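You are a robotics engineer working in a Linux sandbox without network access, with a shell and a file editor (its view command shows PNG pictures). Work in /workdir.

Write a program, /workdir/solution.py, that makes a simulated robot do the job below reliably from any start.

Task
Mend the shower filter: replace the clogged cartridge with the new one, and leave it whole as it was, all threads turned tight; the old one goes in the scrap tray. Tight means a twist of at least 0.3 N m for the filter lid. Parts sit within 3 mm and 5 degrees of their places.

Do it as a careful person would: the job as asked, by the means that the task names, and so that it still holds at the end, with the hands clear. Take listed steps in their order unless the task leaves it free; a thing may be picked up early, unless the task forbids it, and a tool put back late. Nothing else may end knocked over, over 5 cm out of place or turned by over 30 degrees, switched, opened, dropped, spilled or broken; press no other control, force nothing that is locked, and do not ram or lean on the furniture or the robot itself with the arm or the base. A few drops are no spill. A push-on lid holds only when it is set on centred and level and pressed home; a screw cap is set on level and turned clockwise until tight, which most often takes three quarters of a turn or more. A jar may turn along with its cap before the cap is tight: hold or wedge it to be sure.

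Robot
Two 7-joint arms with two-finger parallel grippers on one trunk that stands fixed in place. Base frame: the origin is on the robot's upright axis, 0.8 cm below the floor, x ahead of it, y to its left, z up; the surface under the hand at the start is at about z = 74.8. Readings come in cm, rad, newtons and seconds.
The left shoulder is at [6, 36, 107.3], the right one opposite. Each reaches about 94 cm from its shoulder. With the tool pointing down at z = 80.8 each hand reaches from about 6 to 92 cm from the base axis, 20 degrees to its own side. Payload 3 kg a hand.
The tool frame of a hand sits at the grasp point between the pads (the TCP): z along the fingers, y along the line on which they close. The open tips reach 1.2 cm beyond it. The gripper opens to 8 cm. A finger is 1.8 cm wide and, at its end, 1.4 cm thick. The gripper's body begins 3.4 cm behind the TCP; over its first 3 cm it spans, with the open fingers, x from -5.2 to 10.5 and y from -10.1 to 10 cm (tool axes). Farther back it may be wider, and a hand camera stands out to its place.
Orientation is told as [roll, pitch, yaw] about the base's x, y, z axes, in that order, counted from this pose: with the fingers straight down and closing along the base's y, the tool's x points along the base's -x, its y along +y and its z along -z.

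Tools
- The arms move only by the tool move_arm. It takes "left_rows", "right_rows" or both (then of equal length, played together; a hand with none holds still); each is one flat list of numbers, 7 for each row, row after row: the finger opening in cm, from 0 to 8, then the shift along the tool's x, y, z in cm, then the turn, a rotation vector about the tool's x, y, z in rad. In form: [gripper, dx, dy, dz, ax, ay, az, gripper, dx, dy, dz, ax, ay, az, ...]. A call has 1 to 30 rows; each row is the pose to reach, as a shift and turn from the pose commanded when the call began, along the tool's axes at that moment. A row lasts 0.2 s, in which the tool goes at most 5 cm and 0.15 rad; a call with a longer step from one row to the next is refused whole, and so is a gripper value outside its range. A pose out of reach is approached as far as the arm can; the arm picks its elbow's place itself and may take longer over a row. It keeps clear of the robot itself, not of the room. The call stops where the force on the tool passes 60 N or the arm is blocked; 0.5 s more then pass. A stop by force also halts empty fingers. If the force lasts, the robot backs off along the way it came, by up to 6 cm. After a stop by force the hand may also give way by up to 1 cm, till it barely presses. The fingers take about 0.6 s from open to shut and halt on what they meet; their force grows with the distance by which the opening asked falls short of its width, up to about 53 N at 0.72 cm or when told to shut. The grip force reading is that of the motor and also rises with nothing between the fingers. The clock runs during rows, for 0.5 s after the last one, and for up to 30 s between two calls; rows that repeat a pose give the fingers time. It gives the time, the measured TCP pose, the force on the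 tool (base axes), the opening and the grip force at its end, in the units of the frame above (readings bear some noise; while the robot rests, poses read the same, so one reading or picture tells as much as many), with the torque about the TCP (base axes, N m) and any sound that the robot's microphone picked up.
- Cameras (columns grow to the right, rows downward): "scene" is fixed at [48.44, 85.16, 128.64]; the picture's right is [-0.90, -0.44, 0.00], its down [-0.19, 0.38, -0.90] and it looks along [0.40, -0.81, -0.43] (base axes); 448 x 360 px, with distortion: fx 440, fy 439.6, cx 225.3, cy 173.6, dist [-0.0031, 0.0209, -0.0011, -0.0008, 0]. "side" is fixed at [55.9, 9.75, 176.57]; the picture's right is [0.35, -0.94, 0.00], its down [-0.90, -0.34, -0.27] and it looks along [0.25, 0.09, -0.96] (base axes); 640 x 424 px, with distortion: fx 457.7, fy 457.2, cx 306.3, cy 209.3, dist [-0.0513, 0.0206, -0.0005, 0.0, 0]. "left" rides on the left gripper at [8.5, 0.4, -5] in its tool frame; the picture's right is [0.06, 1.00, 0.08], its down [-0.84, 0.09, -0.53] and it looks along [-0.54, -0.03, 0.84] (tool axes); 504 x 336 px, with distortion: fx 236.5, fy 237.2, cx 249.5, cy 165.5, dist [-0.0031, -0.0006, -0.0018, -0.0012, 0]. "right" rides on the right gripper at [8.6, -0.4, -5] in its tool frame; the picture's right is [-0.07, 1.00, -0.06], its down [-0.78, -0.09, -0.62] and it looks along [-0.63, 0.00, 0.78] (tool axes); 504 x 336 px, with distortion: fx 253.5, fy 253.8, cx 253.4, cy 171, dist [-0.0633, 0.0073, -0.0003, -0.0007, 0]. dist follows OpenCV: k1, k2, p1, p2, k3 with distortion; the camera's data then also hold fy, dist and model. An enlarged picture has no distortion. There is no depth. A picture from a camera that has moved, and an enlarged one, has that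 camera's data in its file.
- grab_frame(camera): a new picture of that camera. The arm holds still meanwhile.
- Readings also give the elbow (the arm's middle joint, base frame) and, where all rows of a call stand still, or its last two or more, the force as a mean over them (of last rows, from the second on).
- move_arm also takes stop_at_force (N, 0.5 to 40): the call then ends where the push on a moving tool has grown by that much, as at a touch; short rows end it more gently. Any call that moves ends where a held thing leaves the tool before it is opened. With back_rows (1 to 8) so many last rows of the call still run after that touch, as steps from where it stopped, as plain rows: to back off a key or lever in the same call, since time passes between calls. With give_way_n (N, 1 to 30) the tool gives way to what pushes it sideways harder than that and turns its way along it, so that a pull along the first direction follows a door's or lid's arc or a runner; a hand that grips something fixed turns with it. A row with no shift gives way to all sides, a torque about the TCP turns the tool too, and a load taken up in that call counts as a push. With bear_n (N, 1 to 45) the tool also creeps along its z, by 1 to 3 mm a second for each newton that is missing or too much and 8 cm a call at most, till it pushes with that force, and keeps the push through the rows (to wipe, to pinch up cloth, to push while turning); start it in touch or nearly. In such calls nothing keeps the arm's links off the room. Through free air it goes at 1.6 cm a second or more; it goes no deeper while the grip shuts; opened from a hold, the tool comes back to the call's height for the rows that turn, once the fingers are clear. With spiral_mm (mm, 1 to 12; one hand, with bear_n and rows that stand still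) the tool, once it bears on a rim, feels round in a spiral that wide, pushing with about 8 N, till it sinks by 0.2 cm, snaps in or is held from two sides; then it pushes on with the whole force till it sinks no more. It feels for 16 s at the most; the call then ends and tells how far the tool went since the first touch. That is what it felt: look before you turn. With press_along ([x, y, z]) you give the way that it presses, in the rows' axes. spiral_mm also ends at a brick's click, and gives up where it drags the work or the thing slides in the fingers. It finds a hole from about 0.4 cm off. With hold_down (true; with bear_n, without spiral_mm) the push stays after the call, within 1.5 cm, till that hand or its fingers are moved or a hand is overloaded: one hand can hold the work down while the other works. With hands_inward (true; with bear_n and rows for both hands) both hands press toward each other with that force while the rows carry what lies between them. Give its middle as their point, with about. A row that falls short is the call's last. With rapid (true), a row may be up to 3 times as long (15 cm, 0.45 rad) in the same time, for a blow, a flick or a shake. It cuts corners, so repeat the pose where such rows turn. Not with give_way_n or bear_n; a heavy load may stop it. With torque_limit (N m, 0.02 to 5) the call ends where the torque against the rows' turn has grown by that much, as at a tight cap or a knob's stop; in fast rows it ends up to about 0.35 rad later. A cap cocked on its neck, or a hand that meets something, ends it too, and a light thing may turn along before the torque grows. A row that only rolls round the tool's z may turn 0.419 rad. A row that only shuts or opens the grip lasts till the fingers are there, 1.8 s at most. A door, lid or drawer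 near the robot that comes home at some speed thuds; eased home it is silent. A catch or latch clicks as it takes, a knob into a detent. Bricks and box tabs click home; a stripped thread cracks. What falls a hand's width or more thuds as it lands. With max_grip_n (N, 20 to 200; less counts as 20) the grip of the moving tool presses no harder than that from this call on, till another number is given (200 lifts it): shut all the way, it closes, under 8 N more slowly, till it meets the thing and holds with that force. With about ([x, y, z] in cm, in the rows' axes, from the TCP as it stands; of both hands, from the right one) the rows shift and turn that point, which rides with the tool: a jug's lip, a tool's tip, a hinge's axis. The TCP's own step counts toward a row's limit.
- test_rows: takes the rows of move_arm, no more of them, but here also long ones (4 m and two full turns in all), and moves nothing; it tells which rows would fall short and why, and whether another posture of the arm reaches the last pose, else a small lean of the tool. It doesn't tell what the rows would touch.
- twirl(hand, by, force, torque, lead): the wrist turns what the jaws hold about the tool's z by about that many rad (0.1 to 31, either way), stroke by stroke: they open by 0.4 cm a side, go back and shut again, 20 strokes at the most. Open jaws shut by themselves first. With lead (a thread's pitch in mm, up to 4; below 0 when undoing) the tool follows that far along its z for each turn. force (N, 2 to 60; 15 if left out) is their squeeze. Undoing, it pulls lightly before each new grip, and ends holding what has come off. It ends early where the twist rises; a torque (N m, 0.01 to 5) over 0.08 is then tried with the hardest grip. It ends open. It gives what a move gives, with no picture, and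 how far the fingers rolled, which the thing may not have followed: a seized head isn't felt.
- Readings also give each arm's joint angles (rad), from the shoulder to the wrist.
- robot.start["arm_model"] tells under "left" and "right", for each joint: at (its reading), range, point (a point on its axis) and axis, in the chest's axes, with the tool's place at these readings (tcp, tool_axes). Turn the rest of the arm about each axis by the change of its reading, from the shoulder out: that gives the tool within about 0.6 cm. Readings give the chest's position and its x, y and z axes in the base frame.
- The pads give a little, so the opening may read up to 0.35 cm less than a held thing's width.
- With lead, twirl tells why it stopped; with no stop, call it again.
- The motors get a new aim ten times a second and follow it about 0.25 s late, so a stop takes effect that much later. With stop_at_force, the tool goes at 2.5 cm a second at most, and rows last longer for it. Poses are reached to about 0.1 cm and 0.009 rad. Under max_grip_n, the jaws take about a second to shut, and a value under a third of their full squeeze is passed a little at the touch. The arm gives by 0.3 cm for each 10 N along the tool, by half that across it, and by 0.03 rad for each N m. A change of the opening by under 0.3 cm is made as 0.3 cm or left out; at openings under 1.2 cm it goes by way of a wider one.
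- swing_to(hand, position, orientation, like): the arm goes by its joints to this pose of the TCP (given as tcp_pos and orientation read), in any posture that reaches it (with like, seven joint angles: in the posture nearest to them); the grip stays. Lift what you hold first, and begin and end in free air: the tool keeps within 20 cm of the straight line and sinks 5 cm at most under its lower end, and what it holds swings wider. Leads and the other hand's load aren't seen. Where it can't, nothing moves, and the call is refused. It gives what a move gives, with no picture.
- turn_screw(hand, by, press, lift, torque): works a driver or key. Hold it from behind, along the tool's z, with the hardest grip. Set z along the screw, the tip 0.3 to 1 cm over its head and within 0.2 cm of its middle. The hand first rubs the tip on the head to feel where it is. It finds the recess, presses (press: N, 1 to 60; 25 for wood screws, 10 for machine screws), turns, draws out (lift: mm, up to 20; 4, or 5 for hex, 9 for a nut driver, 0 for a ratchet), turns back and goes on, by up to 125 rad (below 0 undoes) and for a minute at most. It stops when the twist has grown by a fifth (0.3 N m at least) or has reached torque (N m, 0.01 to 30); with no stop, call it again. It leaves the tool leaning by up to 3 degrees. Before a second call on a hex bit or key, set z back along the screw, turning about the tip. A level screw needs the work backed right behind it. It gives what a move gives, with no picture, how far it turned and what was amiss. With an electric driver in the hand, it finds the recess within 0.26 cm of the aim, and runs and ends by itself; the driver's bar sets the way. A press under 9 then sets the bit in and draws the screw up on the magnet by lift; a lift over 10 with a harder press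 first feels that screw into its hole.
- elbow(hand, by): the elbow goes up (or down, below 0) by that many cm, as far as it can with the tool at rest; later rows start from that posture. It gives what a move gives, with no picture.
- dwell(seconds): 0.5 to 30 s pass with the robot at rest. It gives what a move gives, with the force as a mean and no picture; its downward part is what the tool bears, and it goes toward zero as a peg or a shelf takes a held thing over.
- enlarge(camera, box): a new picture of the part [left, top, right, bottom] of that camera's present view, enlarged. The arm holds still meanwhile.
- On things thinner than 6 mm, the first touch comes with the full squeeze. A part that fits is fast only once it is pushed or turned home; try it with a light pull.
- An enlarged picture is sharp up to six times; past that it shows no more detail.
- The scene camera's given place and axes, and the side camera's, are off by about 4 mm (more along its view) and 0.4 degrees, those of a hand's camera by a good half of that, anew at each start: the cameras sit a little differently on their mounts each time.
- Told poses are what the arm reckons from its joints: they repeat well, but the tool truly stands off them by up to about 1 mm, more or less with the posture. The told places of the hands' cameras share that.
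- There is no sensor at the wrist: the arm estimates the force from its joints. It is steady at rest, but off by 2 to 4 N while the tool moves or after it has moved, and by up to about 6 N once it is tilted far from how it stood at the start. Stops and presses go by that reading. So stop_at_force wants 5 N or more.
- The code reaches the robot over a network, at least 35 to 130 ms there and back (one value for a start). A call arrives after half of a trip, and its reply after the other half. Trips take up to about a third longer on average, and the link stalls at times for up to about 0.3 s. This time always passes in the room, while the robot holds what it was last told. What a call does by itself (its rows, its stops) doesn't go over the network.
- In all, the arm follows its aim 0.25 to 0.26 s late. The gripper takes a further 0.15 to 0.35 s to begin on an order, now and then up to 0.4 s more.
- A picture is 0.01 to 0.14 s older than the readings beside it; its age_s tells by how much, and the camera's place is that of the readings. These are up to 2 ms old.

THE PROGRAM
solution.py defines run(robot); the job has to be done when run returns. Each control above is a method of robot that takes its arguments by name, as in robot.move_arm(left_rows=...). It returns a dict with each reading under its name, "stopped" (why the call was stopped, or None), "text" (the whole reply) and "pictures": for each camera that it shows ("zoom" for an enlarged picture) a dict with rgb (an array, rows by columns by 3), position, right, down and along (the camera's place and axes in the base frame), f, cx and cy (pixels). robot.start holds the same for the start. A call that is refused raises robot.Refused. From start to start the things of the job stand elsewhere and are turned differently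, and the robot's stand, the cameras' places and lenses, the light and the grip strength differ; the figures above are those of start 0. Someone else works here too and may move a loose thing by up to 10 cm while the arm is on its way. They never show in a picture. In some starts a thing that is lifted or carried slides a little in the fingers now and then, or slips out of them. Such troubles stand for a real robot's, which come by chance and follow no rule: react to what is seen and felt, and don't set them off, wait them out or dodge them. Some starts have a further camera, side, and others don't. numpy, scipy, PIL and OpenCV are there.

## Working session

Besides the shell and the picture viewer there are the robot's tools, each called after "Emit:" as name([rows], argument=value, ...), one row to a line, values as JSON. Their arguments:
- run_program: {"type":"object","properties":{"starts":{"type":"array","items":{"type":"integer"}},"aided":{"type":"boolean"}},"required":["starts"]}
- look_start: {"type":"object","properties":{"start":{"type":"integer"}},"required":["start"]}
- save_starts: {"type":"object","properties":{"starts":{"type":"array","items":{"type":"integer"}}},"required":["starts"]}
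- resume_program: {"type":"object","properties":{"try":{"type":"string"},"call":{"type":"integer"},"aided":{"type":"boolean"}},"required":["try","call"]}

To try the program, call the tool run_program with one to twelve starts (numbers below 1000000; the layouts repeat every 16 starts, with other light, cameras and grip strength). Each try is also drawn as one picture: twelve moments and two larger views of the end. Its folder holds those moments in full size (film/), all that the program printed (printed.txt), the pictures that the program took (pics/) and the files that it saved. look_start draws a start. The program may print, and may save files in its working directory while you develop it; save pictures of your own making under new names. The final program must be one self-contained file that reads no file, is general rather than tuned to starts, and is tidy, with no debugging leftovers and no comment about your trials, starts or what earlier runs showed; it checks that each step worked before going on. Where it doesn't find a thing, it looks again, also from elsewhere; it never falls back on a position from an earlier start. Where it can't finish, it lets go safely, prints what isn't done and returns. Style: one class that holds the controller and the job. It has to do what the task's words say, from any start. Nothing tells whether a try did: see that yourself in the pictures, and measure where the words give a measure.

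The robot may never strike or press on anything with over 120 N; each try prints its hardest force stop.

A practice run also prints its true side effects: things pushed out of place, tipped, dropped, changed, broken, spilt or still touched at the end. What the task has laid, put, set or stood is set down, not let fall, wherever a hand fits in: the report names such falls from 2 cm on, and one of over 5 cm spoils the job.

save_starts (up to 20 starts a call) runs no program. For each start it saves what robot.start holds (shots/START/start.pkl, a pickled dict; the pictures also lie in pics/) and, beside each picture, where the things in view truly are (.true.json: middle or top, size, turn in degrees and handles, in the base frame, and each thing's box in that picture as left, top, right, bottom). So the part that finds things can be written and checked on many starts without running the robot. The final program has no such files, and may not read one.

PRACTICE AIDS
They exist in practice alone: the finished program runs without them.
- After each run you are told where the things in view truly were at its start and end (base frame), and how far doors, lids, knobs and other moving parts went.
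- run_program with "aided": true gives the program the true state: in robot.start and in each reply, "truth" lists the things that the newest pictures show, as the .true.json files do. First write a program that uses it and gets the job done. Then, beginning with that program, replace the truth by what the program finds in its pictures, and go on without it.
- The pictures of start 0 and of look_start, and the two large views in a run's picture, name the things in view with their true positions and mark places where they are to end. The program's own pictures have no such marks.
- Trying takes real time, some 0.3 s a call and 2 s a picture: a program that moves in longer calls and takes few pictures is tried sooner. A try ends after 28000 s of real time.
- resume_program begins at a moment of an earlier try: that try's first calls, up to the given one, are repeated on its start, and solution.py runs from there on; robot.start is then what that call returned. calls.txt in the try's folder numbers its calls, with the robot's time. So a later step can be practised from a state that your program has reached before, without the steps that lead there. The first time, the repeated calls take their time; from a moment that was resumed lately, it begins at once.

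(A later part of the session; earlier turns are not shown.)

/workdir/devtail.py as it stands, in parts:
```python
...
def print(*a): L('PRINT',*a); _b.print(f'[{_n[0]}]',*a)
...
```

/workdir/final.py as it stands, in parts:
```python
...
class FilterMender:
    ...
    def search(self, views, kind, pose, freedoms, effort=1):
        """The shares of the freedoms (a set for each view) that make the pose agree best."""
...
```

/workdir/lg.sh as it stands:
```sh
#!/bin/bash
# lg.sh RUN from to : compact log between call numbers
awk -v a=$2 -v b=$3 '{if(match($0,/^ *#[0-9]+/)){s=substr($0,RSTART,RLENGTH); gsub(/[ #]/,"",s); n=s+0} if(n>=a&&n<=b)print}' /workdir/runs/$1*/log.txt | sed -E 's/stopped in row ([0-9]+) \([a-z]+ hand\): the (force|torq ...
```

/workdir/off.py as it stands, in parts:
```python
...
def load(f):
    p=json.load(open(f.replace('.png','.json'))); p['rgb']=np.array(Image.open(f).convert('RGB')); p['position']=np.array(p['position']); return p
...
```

Emit:
run_program(starts=[138,139,140,141,142,143,144,145,146,147,148,149], aided=true)

```text
start 138: the program ran to its end; ended at 856 s after 401 calls; force stops 0; side effects: none; picture: runs/058_start138/film.png
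truly, at the start (base frame, cm): new cartridge middle [77.6, 28.0, 80.5], turned 4.0 degrees; filter lid middle [79.0, 11.5, 85.6], turned -81.0 degrees; scrap tray top [82.5, -7.2, 76.1], turned -100.0 degrees; scrap tray middle [82.5, -7.2, 77.2], turned -100.0 degrees
truly, at the end (base frame, cm): new cartridge middle [79.1, 11.5, 81.4], turned 0.0 degrees; filter lid middle [79.1, 11.6, 85.6], turned -50.0 degrees; clogged cartridge middle [82.7, -7.2, 80.9], turned -99.0 degrees; scrap tray top [82.5, -7.2, 76.1], turned -100.0 degrees; filter housing middle [79.1, 11.6, 79.8], turned -90.0 degrees; shower filter kit board middle [81.8, 9.2, 75.1], turned -87.0 degrees; scrap tray middle [82.5, -7.2, 77.2], turned -100.0 degrees
[401] The filter is mended.

start 139: the program ran to its end; ended at 714 s after 443 calls; force stops 0; side effects: filter housing was pushed out of place; picture: runs/058_start139/film.png
truly, at the start (base frame, cm): new cartridge middle [76.8, 33.8, 80.1], turned 164.0 degrees; filter lid middle [78.4, 13.7, 85.2], turned -12.0 degrees; scrap tray top [84.0, -6.3, 75.6], turned 91.0 degrees; scrap tray middle [84.0, -6.3, 76.8], turned 91.0 degrees
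truly, at the end (base frame, cm): new cartridge middle [62.9, 1.1, 79.7], turned 134.0 degrees; filter lid middle [62.9, 1.0, 84.8], turned 59.0 degrees; clogged cartridge middle [83.8, -6.0, 80.5], turned -92.0 degrees; scrap tray top [84.0, -6.3, 75.6], turned 91.0 degrees; filter housing middle [62.9, 1.0, 78.1], turned -99.0 degrees; shower filter kit board middle [81.6, 12.5, 74.6], turned -84.0 degrees; scrap tray middle [84.0, -6.3, 76.8], turned 91.0 degrees
[299] Setback: the right hand fell short: the arm does not follow.
[311] Setback: the right hand fell short: the arm does not follow.
[323] Setback: the right hand fell short: the arm does not follow.
[335] Setback: the right hand fell short: the arm does not follow.
[347] Setback: the right hand fell short: the arm does not follow.
[359] Setback: the right hand fell short: the arm does not follow.
[371] Setback: the right hand fell short: the arm does not follow.
[383] Setback: the right hand fell short: the arm does not follow.
[395] Setback: the right hand fell short: the arm does not follow.
[407] Setback: the right hand fell short: the arm does not follow.
[419] Setback: the right hand fell short: the arm does not follow.
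[431] Setback: the right hand fell short: the arm does not follow.
[443] Not done: screwing the lid tight, putting the filter back, taking the hands clear.

start 140: the program ran to its end; ended at 1000 s after 435 calls; force stops 0; side effects: none; picture: runs/058_start140/film.png
truly, at the start (base frame, cm): new cartridge middle [77.1, 31.0, 80.8], turned 141.0 degrees; filter lid middle [79.7, 14.2, 85.8], turned -74.0 degrees; scrap tray top [83.2, -5.8, 76.4], turned 100.0 degrees; filter housing middle [79.7, 14.2, 80.1], turned -74.0 degrees; scrap tray middle [83.2, -5.8, 77.5], turned 100.0 degrees
truly, at the end (base frame, cm): new cartridge middle [79.9, 14.3, 81.6], turned 146.0 degrees; filter lid middle [79.8, 14.4, 85.8], turned -67.0 degrees; clogged cartridge middle [83.5, -5.3, 81.2], turned -88.0 degrees; scrap tray top [83.2, -5.8, 76.4], turned 100.0 degrees; filter housing middle [79.8, 14.4, 80.1], turned -70.0 degrees; shower filter kit board middle [82.0, 11.6, 75.5], turned -85.0 degrees; scrap tray middle [83.2, -5.8, 77.5], turned 100.0 degrees
[265] Setback: the lid is not where it was.
[435] The filter is mended.

start 141: the program ran to its end; ended at 1073 s after 480 calls; force stops 1, the hardest at 137 N; side effects: none; picture: runs/058_start141/film.png
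truly, at the start (base frame, cm): new cartridge middle [80.1, 28.1, 80.6], turned -60.0 degrees; filter lid middle [79.2, 7.4, 85.8], turned -95.0 degrees; scrap tray top [81.4, -11.7, 76.1], turned 91.0 degrees; scrap tray middle [81.4, -11.7, 77.2], turned 91.0 degrees; filter housing middle [79.2, 7.4, 79.9], turned -95.0 degrees; shower filter kit board middle [82.1, 6.5, 75.1], turned -89.0 degrees
truly, at the end (base frame, cm): new cartridge middle [79.1, 7.3, 81.5], turned -63.0 degrees; filter lid middle [79.2, 7.3, 85.8], turned -87.0 degrees; clogged cartridge middle [81.5, -11.2, 81.0], turned -93.0 degrees; scrap tray top [81.4, -11.7, 76.1], turned 91.0 degrees; filter housing middle [79.2, 7.3, 79.9], turned -93.0 degrees; scrap tray middle [81.4, -11.7, 77.2], turned 91.0 degrees; shower filter kit board middle [82.1, 6.5, 75.1], turned -89.0 degrees
[480] The filter is mended.

start 142: the program ran to its end; ended at 1050 s after 471 calls; force stops 0; side effects: none; picture: runs/058_start142/film.png
truly, at the start (base frame, cm): new cartridge middle [75.0, 29.7, 79.5], turned 92.0 degrees; filter lid middle [77.9, 11.1, 84.3], turned -71.0 degrees; scrap tray top [81.5, -5.4, 75.3], turned 99.0 degrees; filter housing middle [77.9, 11.1, 78.8], turned -71.0 degrees
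truly, at the end (base frame, cm): new cartridge middle [78.0, 11.0, 80.3], turned 82.0 degrees; filter lid middle [78.0, 11.1, 84.3], turned -125.0 degrees; clogged cartridge middle [81.1, -5.5, 79.9], turned -85.0 degrees; scrap tray top [81.5, -5.4, 75.3], turned 99.0 degrees; filter housing middle [78.0, 11.1, 78.8], turned -79.0 degrees; shower filter kit board middle [81.2, 10.4, 74.3], turned -85.0 degrees; scrap tray middle [81.5, -5.4, 76.5], turned 99.0 degrees
[471] The filter is mended.

start 143: the program ran to its end; ended at 958 s after 431 calls; force stops 0; side effects: none; picture: runs/058_start143/film.png
truly, at the start (base frame, cm): new cartridge middle [79.7, 21.4, 80.2], turned -60.0 degrees; filter lid middle [78.8, -2.4, 85.2], turned 175.0 degrees; scrap tray top [81.2, -18.8, 76.1], turned 95.0 degrees; scrap tray middle [81.2, -18.8, 77.2], turned 95.0 degrees; filter housing middle [78.8, -2.4, 79.6], turned -107.0 degrees
truly, at the end (base frame, cm): new cartridge middle [79.0, -2.4, 81.0], turned -65.0 degrees; filter lid middle [78.9, -2.5, 84.9], turned -64.0 degrees; clogged cartridge middle [81.5, -18.8, 80.6], turned -72.0 degrees; scrap tray top [81.2, -18.8, 76.1], turned 95.0 degrees; scrap tray middle [81.2, -18.8, 77.2], turned 95.0 degrees; filter housing middle [78.9, -2.5, 79.6], turned -73.0 degrees
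[140] Setback: the lid has slipped out.
[431] The filter is mended.

start 144: the program ran to its end; ended at 976 s after 437 calls; force stops 0; side effects: none; picture: runs/058_start144/film.png
truly, at the start (base frame, cm): new cartridge middle [74.9, 33.3, 80.8], turned -83.0 degrees; filter lid middle [78.9, 15.1, 86.1], turned -121.0 degrees; scrap tray top [82.0, -5.0, 76.4], turned 97.0 degrees; scrap tray middle [82.0, -5.0, 77.6], turned 97.0 degrees; filter housing middle [78.9, 15.1, 80.1], turned -74.0 degrees
truly, at the end (base frame, cm): new cartridge middle [79.1, 14.7, 81.6], turned -93.0 degrees; filter lid middle [78.9, 14.8, 85.8], turned -70.0 degrees; clogged cartridge middle [82.4, -4.6, 81.2], turned -94.0 degrees; scrap tray top [82.0, -5.0, 76.4], turned 97.0 degrees; filter housing middle [78.9, 14.8, 80.1], turned -81.0 degrees; shower filter kit board middle [81.0, 12.8, 75.4], turned -83.0 degrees; scrap tray middle [82.0, -5.0, 77.6], turned 97.0 degrees
[437] The filter is mended.

start 145: the program ran to its end; ended at 894 s after 423 calls; force stops 0; side effects: none; picture: runs/058_start145/film.png
truly, at the start (base frame, cm): new cartridge middle [77.6, 34.0, 80.0], turned 126.0 degrees; filter lid middle [80.3, 11.2, 85.1], turned 141.0 degrees; scrap tray top [82.5, -8.2, 75.7], turned 93.0 degrees; scrap tray middle [82.5, -8.2, 76.8], turned 93.0 degrees; filter housing middle [80.3, 11.2, 79.3], turned -101.0 degrees
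truly, at the end (base frame, cm): new cartridge middle [80.5, 11.2, 80.8], turned 129.0 degrees; filter lid middle [80.5, 11.2, 84.9], turned -67.0 degrees; clogged cartridge middle [82.5, -8.2, 80.4], turned -118.0 degrees; scrap tray top [82.5, -8.2, 75.7], turned 93.0 degrees; filter housing middle [80.5, 11.2, 79.3], turned -87.0 degrees; shower filter kit board middle [82.5, 10.3, 74.8], turned -87.0 degrees; scrap tray middle [82.5, -8.2, 76.8], turned 93.0 degrees
[394] Setback: the filter has slipped out.
[423] The filter is mended.

start 146: the program ran to its end; ended at 1029 s after 460 calls; force stops 0; side effects: none; picture: runs/058_start146/film.png
truly, at the start (base frame, cm): new cartridge middle [82.5, 22.1, 80.6], turned -123.0 degrees; filter lid middle [80.1, 5.9, 85.3], turned -106.0 degrees; scrap tray top [84.3, -12.0, 76.5], turned 87.0 degrees; scrap tray middle [84.3, -12.0, 77.7], turned 87.0 degrees
truly, at the end (base frame, cm): new cartridge middle [80.2, 5.9, 81.4], turned -129.0 degrees; filter lid middle [80.2, 6.0, 85.3], turned -68.0 degrees; clogged cartridge middle [84.7, -12.0, 81.0], turned -124.0 degrees; scrap tray top [84.3, -12.0, 76.5], turned 87.0 degrees; filter housing middle [80.2, 6.0, 79.9], turned -112.0 degrees; scrap tray middle [84.3, -12.0, 77.7], turned 87.0 degrees
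[292] Setback: the lid has slipped out.
[460] The filter is mended.

start 147: the program ran to its end; ended at 1144 s after 559 calls; force stops 0; side effects: none; picture: runs/058_start147/film.png
truly, at the start (base frame, cm): new cartridge middle [77.5, 32.2, 79.8], turned -42.0 degrees; filter lid middle [80.3, 14.0, 84.2], turned -85.0 degrees; scrap tray top [84.3, -2.3, 75.9], turned 97.0 degrees; scrap tray middle [84.3, -2.3, 76.9], turned 97.0 degrees; filter housing middle [80.3, 14.0, 79.1], turned -85.0 degrees; shower filter kit board middle [82.7, 13.7, 74.9], turned -84.0 degrees
truly, at the end (base frame, cm): new cartridge middle [80.4, 13.9, 80.5], turned -50.0 degrees; filter lid middle [80.3, 13.9, 84.2], turned 9.0 degrees; clogged cartridge middle [84.4, -2.2, 80.1], turned -122.0 degrees; scrap tray top [84.3, -2.3, 75.9], turned 97.0 degrees; filter housing middle [80.3, 13.9, 79.1], turned -97.0 degrees; shower filter kit board middle [82.7, 13.7, 74.9], turned -84.0 degrees
[326] Setback: the lid does not go on the housing.
[559] The filter is mended.

start 148: the program ran to its end; ended at 938 s after 428 calls; force stops 0; side effects: none; picture: runs/058_start148/film.png
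truly, at the start (base frame, cm): new cartridge middle [75.3, 31.4, 80.3], turned -102.0 degrees; filter lid middle [80.3, 11.8, 85.5], turned 15.0 degrees; scrap tray top [83.8, -3.6, 75.9], turned 97.0 degrees; filter housing middle [80.3, 11.8, 79.6], turned -76.0 degrees
truly, at the end (base frame, cm): new cartridge middle [80.3, 11.4, 81.2], turned -112.0 degrees; filter lid middle [80.3, 11.5, 85.4], turned -56.0 degrees; clogged cartridge middle [84.1, -3.7, 80.7], turned -110.0 degrees; scrap tray top [83.8, -3.6, 75.9], turned 97.0 degrees; filter housing middle [80.3, 11.5, 79.6], turned -84.0 degrees; shower filter kit board middle [81.3, 14.1, 75.0], turned -83.0 degrees
[428] The filter is mended.

start 149: the program ran to its end; ended at 1132 s after 543 calls; force stops 0; side effects: none; picture: runs/058_start149/film.png
truly, at the start (base frame, cm): new cartridge middle [79.8, 30.0, 79.4], turned -106.0 degrees; filter lid middle [79.2, 4.7, 84.8], turned 161.0 degrees; scrap tray top [82.2, -10.7, 74.9], turned 85.0 degrees; filter housing middle [79.2, 4.7, 78.6], turned -91.0 degrees; shower filter kit board middle [82.8, 5.9, 73.9], turned -89.0 degrees
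truly, at the end (base frame, cm): new cartridge middle [79.3, 4.3, 80.3], turned -107.0 degrees; filter lid middle [79.3, 4.4, 84.6], turned -73.0 degrees; clogged cartridge middle [81.6, -10.7, 79.8], turned -91.0 degrees; scrap tray top [82.2, -10.7, 74.9], turned 85.0 degrees; scrap tray middle [82.2, -10.7, 76.0], turned 85.0 degrees; filter housing middle [79.3, 4.4, 78.6], turned -92.0 degrees; shower filter kit board middle [82.8, 5.9, 73.9], turned -89.0 degrees
[249] Setback: the new cartridge has slipped out.
[543] The filter is mended.
```

```bash
cd /workdir && ./lg.sh 058_start139 268 302 170 | cut -c1-170
```

```text
#268 t560.8 r n24 [63.46 -3.51 89.61] [0.005 -0.438 -0.803] F [0.5 -0.9 2.9] tw -0.08 o 6.11 
#269 t562.1 r n4 [63.5 0.35 89.53] [-0.002 -0.462 -1.042] F [-1.9 -0.5 2.3] tw -0.07 o 6.11 
#270 pic right
= fit lid ([63.61 0.07 86.40 0.00 -0.00 1.00 1.01 0.00],0.32) truth@270 [63.5 0.4] foot 86.0 tilt 9 yaw 116.0
= fit lid ([63.63 0.05 86.42 -0.00 0.01 1.00 1.01 0.00],0.33) truth@270 [63.5 0.4] foot 86.0 tilt 9 yaw 116.0
= fit flank ([63.47 0.08 73.94 UP 1.01 0.03],0.48) truth@270 [63.5 0.1] foot 74.0 tilt 0 yaw -75.0
#271 t563.8 r n4 [63.32 0.38 90.41] [0.0 -0.462 -1.04] F [-1.4 0.0 1.3] tw -0.06 o 6.11 
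#272 t567.4 r n18 [63.34 0.46 85.25] [-0.002 -0.46 -1.04] F [-0.2 -0.5 2.8] tw -0.08 o 6.11 STOP15 force
#273 t568.8 r n9 [63.36 0.47 85.24] [0.005 -0.461 -1.042] F [-1.4 -0.9 2.9] tw -0.04 o 6.11 STOP4 force
#274 t570.2 r n4 [63.17 0.31 86.13] [-0.004 -0.472 -1.038] F [-1.2 0.5 2.3] tw -0.10 o 6.11 
#275 t571.6 r n7 [63.19 0.45 85.27] [-0.003 -0.47 -1.038] F [-0.5 0.0 2.7] tw 0.02 o 6.11 STOP4 force
#276 t572.8 r n9 [63.19 0.37 85.24] [-0.002 -0.466 -1.038] F [0.1 -0.4 3.3] tw -0.02 o 6.11 STOP3 force
#277 t574.1 r n4 [63.45 0.34 86.15] [-0.002 -0.466 -1.038] F [0.4 0.5 1.9] tw -0.07 o 6.11 
#278 t575.7 r n7 [63.56 0.41 85.26] [-0.002 -0.466 -1.038] F [-0.2 0.1 2.8] tw 0.00 o 6.11 STOP5 force
#279 t576.9 r n9 [63.52 0.41 85.25] [0.002 -0.464 -1.039] F [0.0 1.1 2.9] tw -0.04 o 6.11 STOP3 force
#280 t578.3 r n4 [63.35 0.55 86.08] [0.002 -0.464 -1.039] F [-0.9 0.0 2.1] tw -0.07 o 6.11 
#281 t579.9 r n7 [63.34 0.54 85.1] [0.0 -0.464 -1.039] F [-0.8 0.7 2.8] tw -0.02 o 6.11 STOP5 force
#282 t581.3 r n8 [63.33 0.54 85.03] [0.0 -0.464 -1.039] F [-0.3 -0.3 3.3] tw -0.05 o 6.1 STOP4 force
#283 t585.5 r n24 [63.3 0.51 84.98] [0.003 -0.464 -1.936] F [0.8 0.0 13.0] tw -0.08 o 6.1  right hand out of reach approached as far as the arm can: row 18 (row 18: joint
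> release filter [63.45 0.26 73.94 UP 1.01 0.98]
#284 t587.9 r n3 [63.3 0.51 84.99] [0.003 -0.462 -1.935] F [-0.4 1.2 2.0] tw -0.06 o 8.0 
#285 pic right
= fit filter ([62.86 1.04 73.97 UP 1.01 0.86],0.48) truth@285 [62.9 1.0] foot 74.0 tilt 0 yaw -99.0 | part@285 foot 81.8 yaw 59.0
#286 pic right
= fit_resting filter ([62.86 1.04 73.98 UP 1.01 0.85],0.48) truth@286 [62.9 1.0] foot 74.0 tilt 0 yaw -99.0 | part@286 foot 81.8 yaw 59.0
#287 t589.7 r n4 [63.3 0.52 90.53] [-0.009 -0.466 -1.929] F [-2.3 0.8 2.6] tw -0.01 o 8.0 
> tighten_lid
> hold_housing
#288 t591.2 r n24 [63.13 -0.24 96.14] [-0.002 -0.457 -2.012] F [-0.5 0.6 1.4] tw -0.10 o 8.0  right hand out of reach approached as far as the arm can: row 4 (row 4: join
#289 t592.0 r n24 [63.01 -0.38 96.14] [-0.004 -0.457 -2.021] F [0.2 0.2 1.8] tw -0.14 o 8.0  right hand out of reach approached as far as the arm can: row 1 (row 1: joint
#290 t592.8 r n24 [62.9 -0.41 96.15] [-0.004 -0.457 -2.019] F [-0.3 0.6 2.0] tw -0.14 o 8.0  right hand out of reach approached as far as the arm can: row 1 (row 1: joint
#291 t593.5 r n24 [62.85 -0.48 96.15] [-0.004 -0.457 -2.019] F [0.2 1.1 2.3] tw -0.17 o 8.0  right hand out of reach approached as far as the arm can: row 1 (row 1: joint
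#292 t594.3 r n24 [62.8 -0.52 96.13] [-0.002 -0.457 -2.029] F [-0.1 0.9 2.1] tw -0.16 o 8.0  right hand out of reach approached as far as the arm can: row 1 (row 1: joint
#293 t595.1 r n24 [62.73 -0.57 96.14] [-0.003 -0.457 -2.029] F [-0.4 1.0 2.2] tw -0.14 o 8.0  right hand out of reach approached as far as the arm can: row 1 (row 1: join
#294 t595.9 r n24 [62.69 -0.68 96.14] [-0.003 -0.457 -2.029] F [-0.6 1.0 2.2] tw -0.14 o 8.0  right hand out of reach approached as far as the arm can: row 1 (row 1: join
#295 t596.6 r n24 [62.68 -0.67 96.14] [-0.003 -0.457 -2.029] F [-0.6 1.2 2.3] tw -0.14 o 8.0  right hand out of reach approached as far as the arm can: row 1 (row 1: join
#296 t597.4 r n24 [62.54 -0.65 96.12] [-0.004 -0.457 -2.037] F [-0.1 -0.2 2.0] tw -0.20 o 8.0  right hand out of reach approached as far as the arm can: row 1 (row 1: joi
#297 t598.2 r n24 [62.45 -0.74 96.01] [-0.004 -0.457 -2.037] F [-0.4 0.6 2.2] tw -0.18 o 8.0  right hand out of reach approached as far as the arm can: row 1 (row 1: join
#298 t599.0 r n24 [62.34 -0.77 96.03] [-0.004 -0.457 -2.037] F [-0.7 -0.5 1.6] tw -0.16 o 8.0  right hand out of reach approached as far as the arm can: row 1 (row 1: joi
#299 t599.8 r n24 [62.19 -0.74 96.04] [-0.002 -0.457 -2.037] F [-0.3 0.6 2.5] tw -0.18 o 8.0  right hand out of reach approached as far as the arm can: row 1 (row 1: join
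PRINT Setback: the right hand fell short: the arm does not follow.
> let_go
#300 t600.7 r n24 [62.22 -0.76 96.03] [-0.005 -0.462 -2.042] F [-1.5 0.2 2.0] tw -0.16 o 8.0  right hand out of reach approached as far as the arm can: row 2 (row 2: join
#301 t601.5 r n24 [62.08 -0.79 96.05] [-0.005 -0.462 -2.042] F [-0.1 1.1 1.6] tw -0.13 o 8.0  right hand out of reach approached as far as the arm can: row 1 (row 1: join
#302 t602.3 r n24 [62.02 -0.86 96.02] [-0.005 -0.462 -2.042] F [0.1 0.9 1.3] tw -0.14 o 8.0  right hand out of reach approached as far as the arm can: row 1 (row 1: joint
```

```bash
cd /workdir && grep -n "stopped" runs/058_start141/log.txt | grep -v "changed by as much\|torque" | cut -c1-330
```

```text
538:  #425 t950.7 r n3 [64.03, -1.22, 83.6] [0.018, -0.906, 1.099] F [1.2, -2.6, 2.4] tw 0.04 o 7.95 stopped in row 1 (right hand): the force on the tool passed its limit at 137 N (the readin stops so far: 1, the hardest at 137 N
```

```bash
cd /workdir && ./lg.sh 058_start141 408 436 130; ./lg.sh 058_start139 250 268 130; grep -m1 -A6 "> release lid" runs/058_start139/log.txt | cut -c1-150; sed -n 424,427p runs/058_start141/calls.txt | cut -c1-600
```

```text
#408 t902.4 r n24 [64.42 -0.96 84.51] [-0.002 -0.914 1.323] F [5.1 -1.1 1.3] tw -0.01 o 6.2 
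#409 t904.4 r n7 [64.37 -0.98 84.55] [-0.002 -0.922 1.122] F [4.3 -0.9 -1.6] tw 0.01 o 6.2 
#410 t906.4 r n3 [64.38 -0.99 84.56] [0.0 -0.918 1.118] F [0.7 -0.2 1.3] tw -0.04 o 7.99 
#411 t909.1 r n10 [64.53 -0.95 85.22] [-0.012 -0.925 2.034] F [0.1 -1.8 0.7] tw -0.10 o 7.99 
#412 t911.2 r n3 [64.58 -0.92 85.24] [-0.011 -0.923 2.033] F [0.3 -1.5 0.2] tw -0.18 o 6.2 
#413 t918.9 r n24 [64.48 -0.94 85.18] [-0.007 -0.925 1.337] F [0.2 -2.7 7.2] tw 0.01 o 6.2 
#414 t921.1 r n8 [64.43 -0.92 85.17] [-0.009 -0.925 1.127] F [-1.4 -1.8 21.4] tw 0.15 o 6.2 
#415 t923.1 r n3 [64.42 -0.96 85.17] [-0.009 -0.925 1.127] F [0.8 -2.5 1.1] tw 0.10 o 7.99 
#416 t925.7 r n10 [64.57 -1.06 84.07] [0.016 -0.921 2.007] F [0.4 -3.4 2.2] tw -0.03 o 7.99 
#417 t927.2 r n3 [64.62 -1.1 84.06] [0.014 -0.921 2.005] F [3.7 -2.4 2.0] tw -0.10 o 6.24 
#418 t932.6 r n24 [64.35 -1.04 84.12] [0.007 -0.916 1.321] F [5.6 -2.8 -3.1] tw -0.08 o 6.24 
#419 t935.0 r n8 [64.4 -0.99 84.36] [0.0 -0.916 1.114] F [3.8 -3.9 -10.4] tw 0.10 o 6.24 
#420 t937.9 r n3 [64.4 -0.98 84.05] [0.009 -0.92 1.108] F [1.0 -0.4 2.0] tw -0.03 o 7.99 
#421 t940.5 r n10 [64.55 -0.83 85.75] [-0.004 -0.92 2.03] F [0.6 -1.8 1.6] tw -0.01 o 7.99 
#422 t942.1 r n3 [64.58 -0.84 85.74] [-0.002 -0.92 2.026] F [1.4 -2.3 1.2] tw 0.02 o 6.17 
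#423 t947.5 r n24 [64.52 -0.83 85.71] [-0.004 -0.923 1.332] F [0.6 -0.5 17.6] tw -0.08 o 6.17 
#424 t949.6 r n8 [64.49 -0.83 85.7] [-0.003 -0.93 1.126] F [-0.2 1.1 41.9] tw -0.07 o 6.17 
#425 t950.7 r n3 [64.03 -1.22 83.6] [0.018 -0.906 1.099] F [1.2 -2.6 2.4] tw 0.04 o 7.95 STOP1 force
#426 t953.2 r n10 [64.55 -1.05 84.83] [0.004 -0.92 2.023] F [0.8 -0.8 -0.7] tw -0.03 o 7.95  stops so far: 1 the hardest at 137 N
#427 t955.0 r n3 [64.64 -1.0 84.84] [0.002 -0.92 2.023] F [2.7 -0.5 0.9] tw -0.06 o 6.24  stops so far: 1 the hardest at 137 N
#428 t962.8 r n24 [64.46 -0.99 84.82] [0.002 -0.922 1.321] F [2.3 -1.2 6.3] tw 0.11 o 6.24  stops so far: 1 the hardest at 137 N
#429 t964.8 r n7 [64.41 -0.95 84.81] [-0.004 -0.922 1.12] F [1.4 -1.7 13.7] tw 0.04 o 6.24  stops so far: 1 the hardest at 137 N
#430 t967.2 r n3 [64.41 -0.97 84.81] [0.002 -0.922 1.117] F [0.9 -1.7 0.9] tw -0.07 o 7.99  stops so far: 1 the hardest at 137 N
#431 t969.8 r n10 [64.44 -0.97 84.37] [-0.001 -0.909 2.026] F [0.1 -2.3 1.2] tw -0.11 o 7.99  stops so far: 1 the hardest at 137 N
#432 t971.4 r n3 [64.6 -1.06 84.35] [-0.003 -0.909 2.025] F [3.1 -1.4 1.2] tw -0.07 o 6.24  stops so far: 1 the hardest at 137 N
#433 t978.8 r n24 [64.43 -0.96 84.32] [0.002 -0.913 1.321] F [4.3 -3.6 2.1] tw 0.04 o 6.24  stops so far: 1 the hardest at 137 N
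#434 t981.0 r n8 [64.4 -0.95 84.36] [0.002 -0.92 1.124] F [4.2 -1.8 -0.5] tw -0.03 o 6.24  stops so far: 1 the hardest at 137 N
#435 t983.0 r n3 [64.4 -0.94 84.41] [0.0 -0.916 1.125] F [1.3 -1.5 1.0] tw -0.01 o 7.99  stops so far: 1 the hardest at 137 N
#436 t985.4 r n9 [64.54 -0.94 84.86] [-0.01 -0.925 2.028] F [-0.3 -2.2 0.4] tw -0.14 o 7.99  stops so far: 1 the hardest at 137 N
#250 t533.0 l n1 [63.66 0.16 85.7] [-0.001 -0.002 -0.558] F [-2.5 4.6 23.6] tw -0.01 o 0.0 
#251 t533.8 l n1 [63.66 0.16 85.7] [-0.001 -0.004 -0.558] F [-4.8 5.7 29.2] tw -0.02 o 0.0 
#252 t534.5 l n1 [63.66 0.16 85.7] [-0.001 -0.004 -0.558] F [-4.4 4.8 33.8] tw -0.02 o 0.0 
#253 t535.3 l n1 [63.67 0.15 85.7] [-0.001 -0.004 -0.558] F [-2.7 5.3 38.4] tw -0.02 o 0.0 
#254 t536.2 l n1 [63.67 0.15 85.7] [0.0 0.0 -0.557] F [-4.8 6.1 43.0] tw -0.06 o 0.0 
#255 t536.9 l n1 [63.67 0.15 85.7] [0.0 -0.002 -0.557] F [-6.5 7.2 48.8] tw -0.04 o 0.0 
#256 t538.1 l n3 [63.07 0.5 86.01] [-0.002 0.025 -0.559] F [-0.7 1.8 -1.5] tw -0.10 o 0.0 
#257 t539.3 l n3 [63.64 0.18 89.09] [-0.004 0.002 -0.557] F [-0.3 0.6 -2.8] tw -0.05 o 0.0 
#258 t541.3 l n3 [63.63 0.17 89.09] [0.003 -0.002 -0.557] F [-1.5 0.2 0.5] tw -0.03 o 7.95 
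= press_home True
> close_filter
> put_on lid
> take lid [63.61 0.19]
#259 t544.5 l n13 [61.9 31.03 104.96] [-0.003 0.003 0.0] F [-0.1 0.5 -1.4] tw -0.08 o 7.95 
#260 t548.0 r n15 [62.77 -21.01 83.2] [0.004 -0.298 0.258] F [-1.4 1.0 1.2] tw -0.22 o 8.0 
#261 pic right
= fit_resting lid ([62.71 -21.03 73.90 UP 1.01 0.00],0.51) truth@261 [62.7 -21.0] foot 74.0 tilt 0 yaw -170.0
#262 t549.0 r n1 [62.61 -20.99 81.42] [-0.005 -0.302 0.26] F [0.2 0.7 2.2] tw -0.21 o 8.0 
#263 t551.4 r n9 [62.76 -21.06 77.07] [0.004 -0.298 0.258] F [0.5 0.1 2.3] tw -0.04 o 8.0 
#264 pic right
= fit_resting lid ([62.40 -21.26 73.80 0.14 0.09 0.99 1.01 0.00],0.41) truth@264 [62.7 -21.0] foot 74.0 tilt 0 yaw -170.0
#265 t553.7 r n3 [62.75 -21.03 77.07] [0.004 -0.298 0.258] F [0.7 0.2 2.4] tw -0.03 o 6.11 
> lift
#266 t555.1 r n4 [62.76 -21.03 80.58] [0.004 -0.298 0.258] F [-0.1 0.1 1.9] tw -0.11 o 6.11 
#267 pic right
= fit lid ([62.50 -21.14 77.40 0.15 0.04 0.99 1.01 0.00],0.31) truth@267 [62.7 -21.0] foot 77.5 tilt 0 yaw -170.0
= fit lid ([62.47 -21.16 77.46 0.16 0.04 0.99 1.01 0.00],0.35) truth@267 [62.7 -21.0] foot 77.5 tilt 0 yaw -170.0
#268 t560.8 r n24 [63.46 -3.51 89.61] [0.005 -0.438 -0.803] F [0.5 -0.9 2.9] tw -0.08 o 6.11 
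   > release lid [62.48 -20.00 74.02 0.00 0.00 1.00 1.01 0.00] 0.90
    #166 t388.9 r n3 [62.44, -19.98, 77.88] [0.002, -0.555, 2.016] F [0.9, 0.6, -1.1] tw 0.04 o 7.97 
    #167 pic right
    = fit lid ([62.73 -21.02 73.99 0.00 0.00 1.00 1.01 0.00],0.59) truth@167 [62.7, -21.0] foot 74.0 tilt 0 yaw -170.0
    #168 pic right
    = fit_resting lid ([62.73 -21.02 73.98 0.00 0.00 1.00 1.01 0.00],0.58) truth@168 [62.7, -21.0] foot 74.0 tilt 0 yaw -170.0
    #169 t390.7 r n4 [62.41, -19.96, 83.85] [0.002, -0.553, 2.014] F [1.3, 0.1, -0.4] tw 0.09 o 7.97 
424 949.6 s move_arm
425 950.7 s move_arm
426 953.2 s move_arm
427 955.0 s move_arm
```

```bash
cd /workdir && ./lg.sh 058_start147 297 326 150 | cut -c1-150 | grep -v pic; python3 sz4.py 058; grep -c "> work_cartridge" runs/058*/log.txt | cut -c14- | tr '\n' ' '
```

```text
#297 t609.8 l n14 [61.9 30.96 105.39] [-0.002 -0.002 0.003] F [1.7 -1.0 1.9] tw 0.07 o 8.01 
#298 t613.4 r n15 [64.42 -20.98 83.04] [0.0 -0.3 0.246] F [1.3 -0.7 1.0] tw 0.17 o 7.95 
= fit_resting lid ([64.92 -21.40 74.51 UP 0.86 0.00],0.40) truth@299 [64.8 -21.5] foot 74.3 tilt 0 yaw -106.0
#300 t614.3 r n1 [64.89 -21.38 81.66] [0.0 -0.3 0.255] F [0.6 -0.5 1.2] tw 0.13 o 7.95 
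#301 t616.6 r n9 [64.92 -21.35 77.19] [0.0 -0.3 0.255] F [1.7 -0.4 1.2] tw 0.15 o 7.95 
= fit_resting lid ([64.89 -21.39 74.51 UP 0.86 0.00],0.26) truth@302 [64.8 -21.5] foot 74.3 tilt 0 yaw -106.0
#303 t618.9 r n3 [64.92 -21.36 77.18] [0.0 -0.3 0.255] F [1.7 -0.4 1.2] tw 0.15 o 5.37 
> lift
#304 t620.0 r n3 [64.97 -21.42 79.81] [0.0 -0.3 0.255] F [1.3 0.7 -0.6] tw 0.01 o 5.37 
= fit lid ([64.68 -21.50 77.36 UP 0.86 0.00],0.42) truth@305 [64.8 -21.6] foot 76.9 tilt 0 yaw -105.0
= fit lid ([64.63 -21.57 76.79 0.21 0.06 0.98 0.86 0.00],0.40) truth@305 [64.8 -21.6] foot 76.9 tilt 0 yaw -105.0
#306 t625.6 r n24 [64.98 -1.91 86.8] [0.0 -0.3 0.255] F [1.2 2.1 -0.7] tw 0.01 o 5.37 
#307 t628.1 r n10 [65.07 7.79 88.21] [-0.002 -0.3 0.255] F [-1.0 -1.4 -0.7] tw 0.05 o 5.37 
= fit lid ([64.70 7.71 85.77 -0.00 0.00 1.00 0.86 0.00],0.37) truth@308 [64.9 7.7] foot 85.3 tilt 0 yaw -105.0
= fit lid ([64.73 7.71 85.79 -0.01 -0.00 1.00 0.86 0.00],0.38) truth@308 [64.9 7.7] foot 85.3 tilt 0 yaw -105.0
= fit flank ([64.59 7.84 74.47 UP 0.86 0.55],0.37) truth@308 [64.5 7.7] foot 74.3 tilt 0 yaw -89.0
#309 t629.7 r n4 [64.91 7.93 89.18] [-0.002 -0.3 0.255] F [1.8 -1.7 -2.2] tw 0.04 o 5.37 
#310 t633.3 r n18 [64.96 7.94 84.36] [0.0 -0.3 0.255] F [0.6 0.3 0.7] tw 0.15 o 5.37 STOP15 force
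#311 t634.6 r n10 [64.96 7.95 84.35] [0.0 -0.3 0.255] F [0.2 0.1 1.0] tw 0.14 o 5.37 STOP4 force
#312 t635.9 r n4 [64.73 7.91 85.24] [0.0 -0.3 0.255] F [1.5 0.7 -0.9] tw 0.06 o 5.37 
#313 t637.5 r n8 [64.78 7.87 84.34] [0.0 -0.298 0.255] F [0.0 0.1 1.0] tw 0.14 o 5.37 STOP5 force
#314 t638.8 r n10 [64.76 7.88 84.31] [0.0 -0.298 0.255] F [-0.2 0.1 0.6] tw 0.14 o 5.37 STOP4 force
#315 t640.1 r n4 [65.17 7.84 85.17] [0.003 -0.305 0.253] F [-0.3 0.6 -0.8] tw 0.15 o 5.37 
#316 t641.6 r n8 [65.09 7.9 84.35] [0.003 -0.305 0.253] F [1.5 0.0 1.5] tw 0.17 o 5.37 STOP5 force
#317 t642.9 r n10 [65.11 7.92 84.34] [0.0 -0.304 0.253] F [1.9 0.1 0.5] tw 0.16 o 5.37 STOP4 force
#318 t644.3 r n4 [64.93 8.01 85.23] [0.002 -0.295 0.253] F [1.9 0.2 -0.1] tw 0.16 o 5.37 
#319 t645.9 r n8 [65.08 8.11 84.36] [0.002 -0.295 0.253] F [0.6 -0.4 0.7] tw 0.11 o 5.37 STOP5 force
#320 t647.2 r n10 [64.98 8.13 84.36] [0.0 -0.296 0.255] F [1.3 -0.6 0.2] tw 0.11 o 5.37 STOP4 force
#321 t648.5 r n4 [65.02 7.72 85.2] [0.0 -0.296 0.253] F [1.5 -0.1 -0.2] tw 0.14 o 5.37 
#322 t650.0 r n8 [65.02 7.7 84.36] [0.003 -0.304 0.253] F [-0.3 -0.9 1.6] tw 0.15 o 5.37 STOP5 force
#323 t651.3 r n10 [65.01 7.72 84.36] [0.003 -0.304 0.253] F [-0.9 0.0 1.6] tw 0.13 o 5.37 STOP4 force
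#324 t652.6 r n4 [64.93 7.93 85.2] [-0.002 -0.297 0.255] F [-0.4 -0.3 -0.8] tw 0.16 o 5.37 
#325 t654.1 r n8 [64.97 7.93 84.34] [0.0 -0.297 0.255] F [-0.7 2.0 2.7] tw 0.15 o 5.37 STOP5 force
#326 t655.5 r n10 [64.97 7.94 84.34] [-0.002 -0.297 0.255] F [-0.6 1.6 1.9] tw 0.12 o 5.37 STOP4 force
PRINT Setback: the lid does not go on the housing.
> let_go
058_start138 proud 0.88 seen 0.75 0.34 true 0.62 err -0.04 0.08 tilt 0 shift 0.1 0.0 turn lid -69 hous 0
058_start139 proud 0.98 seen 0.85 0.48 true 0.82 err -0.14 0.31 tilt 9 shift -0.6 0.9 turn lid -57 hous -24
058_start140 proud 0.79 seen 0.78 0.38 true 0.78 err -0.02 0.05 tilt 0 shift 0.1 0.0 turn lid -69 hous 0
058_start141 proud 1.11 seen 1.11 0.38 true 0.98 err -0.03 -0.02 tilt 1 shift 0.0 0.0 turn lid -69 hous -1
058_start142 proud 1.05 seen 0.94 0.42 true 1.02 err -0.10 0.02 tilt 0 shift 0.2 -0.3 turn lid -70 hous -9
058_start143 proud 0.98 seen 0.85 0.35 true 0.93 err 0.07 0.07 tilt 0 shift 0.1 0.2 turn lid -69 hous -6
058_start144 proud 0.89 seen 0.95 0.37 true 0.90 err -0.17 0.01 tilt 3 shift -0.1 0.0 turn lid -68 hous -2
058_start145 proud 1.08 seen 0.89 0.43 true 0.75 err 0.08 0.02 tilt 0 shift 0.1 0.1 turn lid -68 hous -1
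058_start146 proud 1.06 seen 1.01 0.33 true 1.06 err 0.05 0.03 tilt 0 shift 0.1 0.0 turn lid -68 hous -2
058_start147/ -
058_start147 proud 1.06 seen 1.52 0.45 true 1.12 err 0.13 -0.10 tilt 0 shift 0.1 0.2 turn lid -68 hous -8
058_start148 proud 1.05 seen 0.96 0.39 true 1.00 err -0.04 0.04 tilt 0 shift 0.0 0.1 turn lid -69 hous -7
058_start149 proud 1.22 seen 1.16 0.46 true 1.14 err -0.06 -0.03 tilt 1 shift -0.2 -0.2 turn lid -69 hous -1
t138/log.txt:1 t139/log.txt:1 t140/log.txt:1 t141/log.txt:1 t142/log.txt:1 t143/log.txt:1 t144/log.txt:1 t145/log.txt:1 t146/log.txt:1 t147/log.txt:1 t148/log.txt:1 t149/log.txt:1 
```

```bash
cd /workdir && python3 - <<'E'
import pickle,glob,re
for r in sorted(glob.glob('runs/05[78]*')):
    D=pickle.load(open(r+'/data.pkl','rb')); t=D[-1]['truth']; s=open(r+'/log.txt').read()
    o=re.search(r' o ([56]\.\d+)',s)[1]
    print(r[-3:],'est %.3f'%D[-1]['size'],'grip %.3f'%((float(o)+.03)/6.06),'table %.2f'%(D[-1]['table']-min(d['truth']['filter housing']['foot_top_z'][0] for d in D if 'filter housing' in d['truth'])),*[t[k]['size'][1:] for k in('filter lid','filter housing','new cartridge')],'h %.3f'%(t['new cartridge']['size'][2]/9.6))
E
```

```text
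120 est 0.900 grip 0.888 table 0.04 [5.5, 5.3] [5.3, 7.3] [4.0, 8.6] h 0.896
126 est 0.939 grip 0.939 table 0.03 [5.8, 5.5] [5.5, 7.7] [4.3, 9.1] h 0.948
132 est 1.003 grip 1.010 table 0.06 [6.1, 5.8] [5.8, 8.1] [4.5, 9.6] h 1.000
136 est 0.904 grip 0.893 table -0.00 [5.5, 5.3] [5.3, 7.3] [4.0, 8.6] h 0.896
138 est 1.006 grip 1.007 table 0.00 [6.1, 5.9] [5.9, 8.2] [4.5, 9.6] h 1.000
139 est 1.010 grip 1.013 table 0.02 [6.2, 5.9] [5.9, 8.2] [4.5, 9.7] h 1.010
140 est 0.994 grip 1.002 table 0.04 [6.0, 5.8] [5.8, 8.0] [4.4, 9.5] h 0.990
141 est 1.035 grip 1.035 table -0.02 [6.3, 6.0] [6.0, 8.4] [4.6, 9.9] h 1.031
142 est 0.962 grip 0.952 table 0.06 [5.8, 5.5] [5.5, 7.7] [4.3, 9.1] h 0.948
143 est 0.922 grip 0.929 table -0.01 [5.7, 5.4] [5.4, 7.6] [4.2, 8.9] h 0.927
144 est 1.000 grip 1.008 table 0.15 [6.1, 5.8] [5.8, 8.1] [4.5, 9.6] h 1.000
145 est 0.976 grip 0.970 table 0.00 [5.9, 5.7] [5.7, 7.9] [4.4, 9.3] h 0.969
146 est 0.934 grip 0.936 table 0.04 [5.7, 5.5] [5.5, 7.6] [4.2, 9.0] h 0.938
147 est 0.862 grip 0.871 table 0.03 [5.4, 5.2] [5.2, 7.2] [4.0, 8.5] h 0.885
148 est 1.003 grip 1.013 table 0.06 [6.1, 5.8] [5.8, 8.1] [4.5, 9.6] h 1.000
149 est 1.025 grip 1.023 table 0.10 [6.2, 6.0] [6.0, 8.3] [4.6, 9.8] h 1.021
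```

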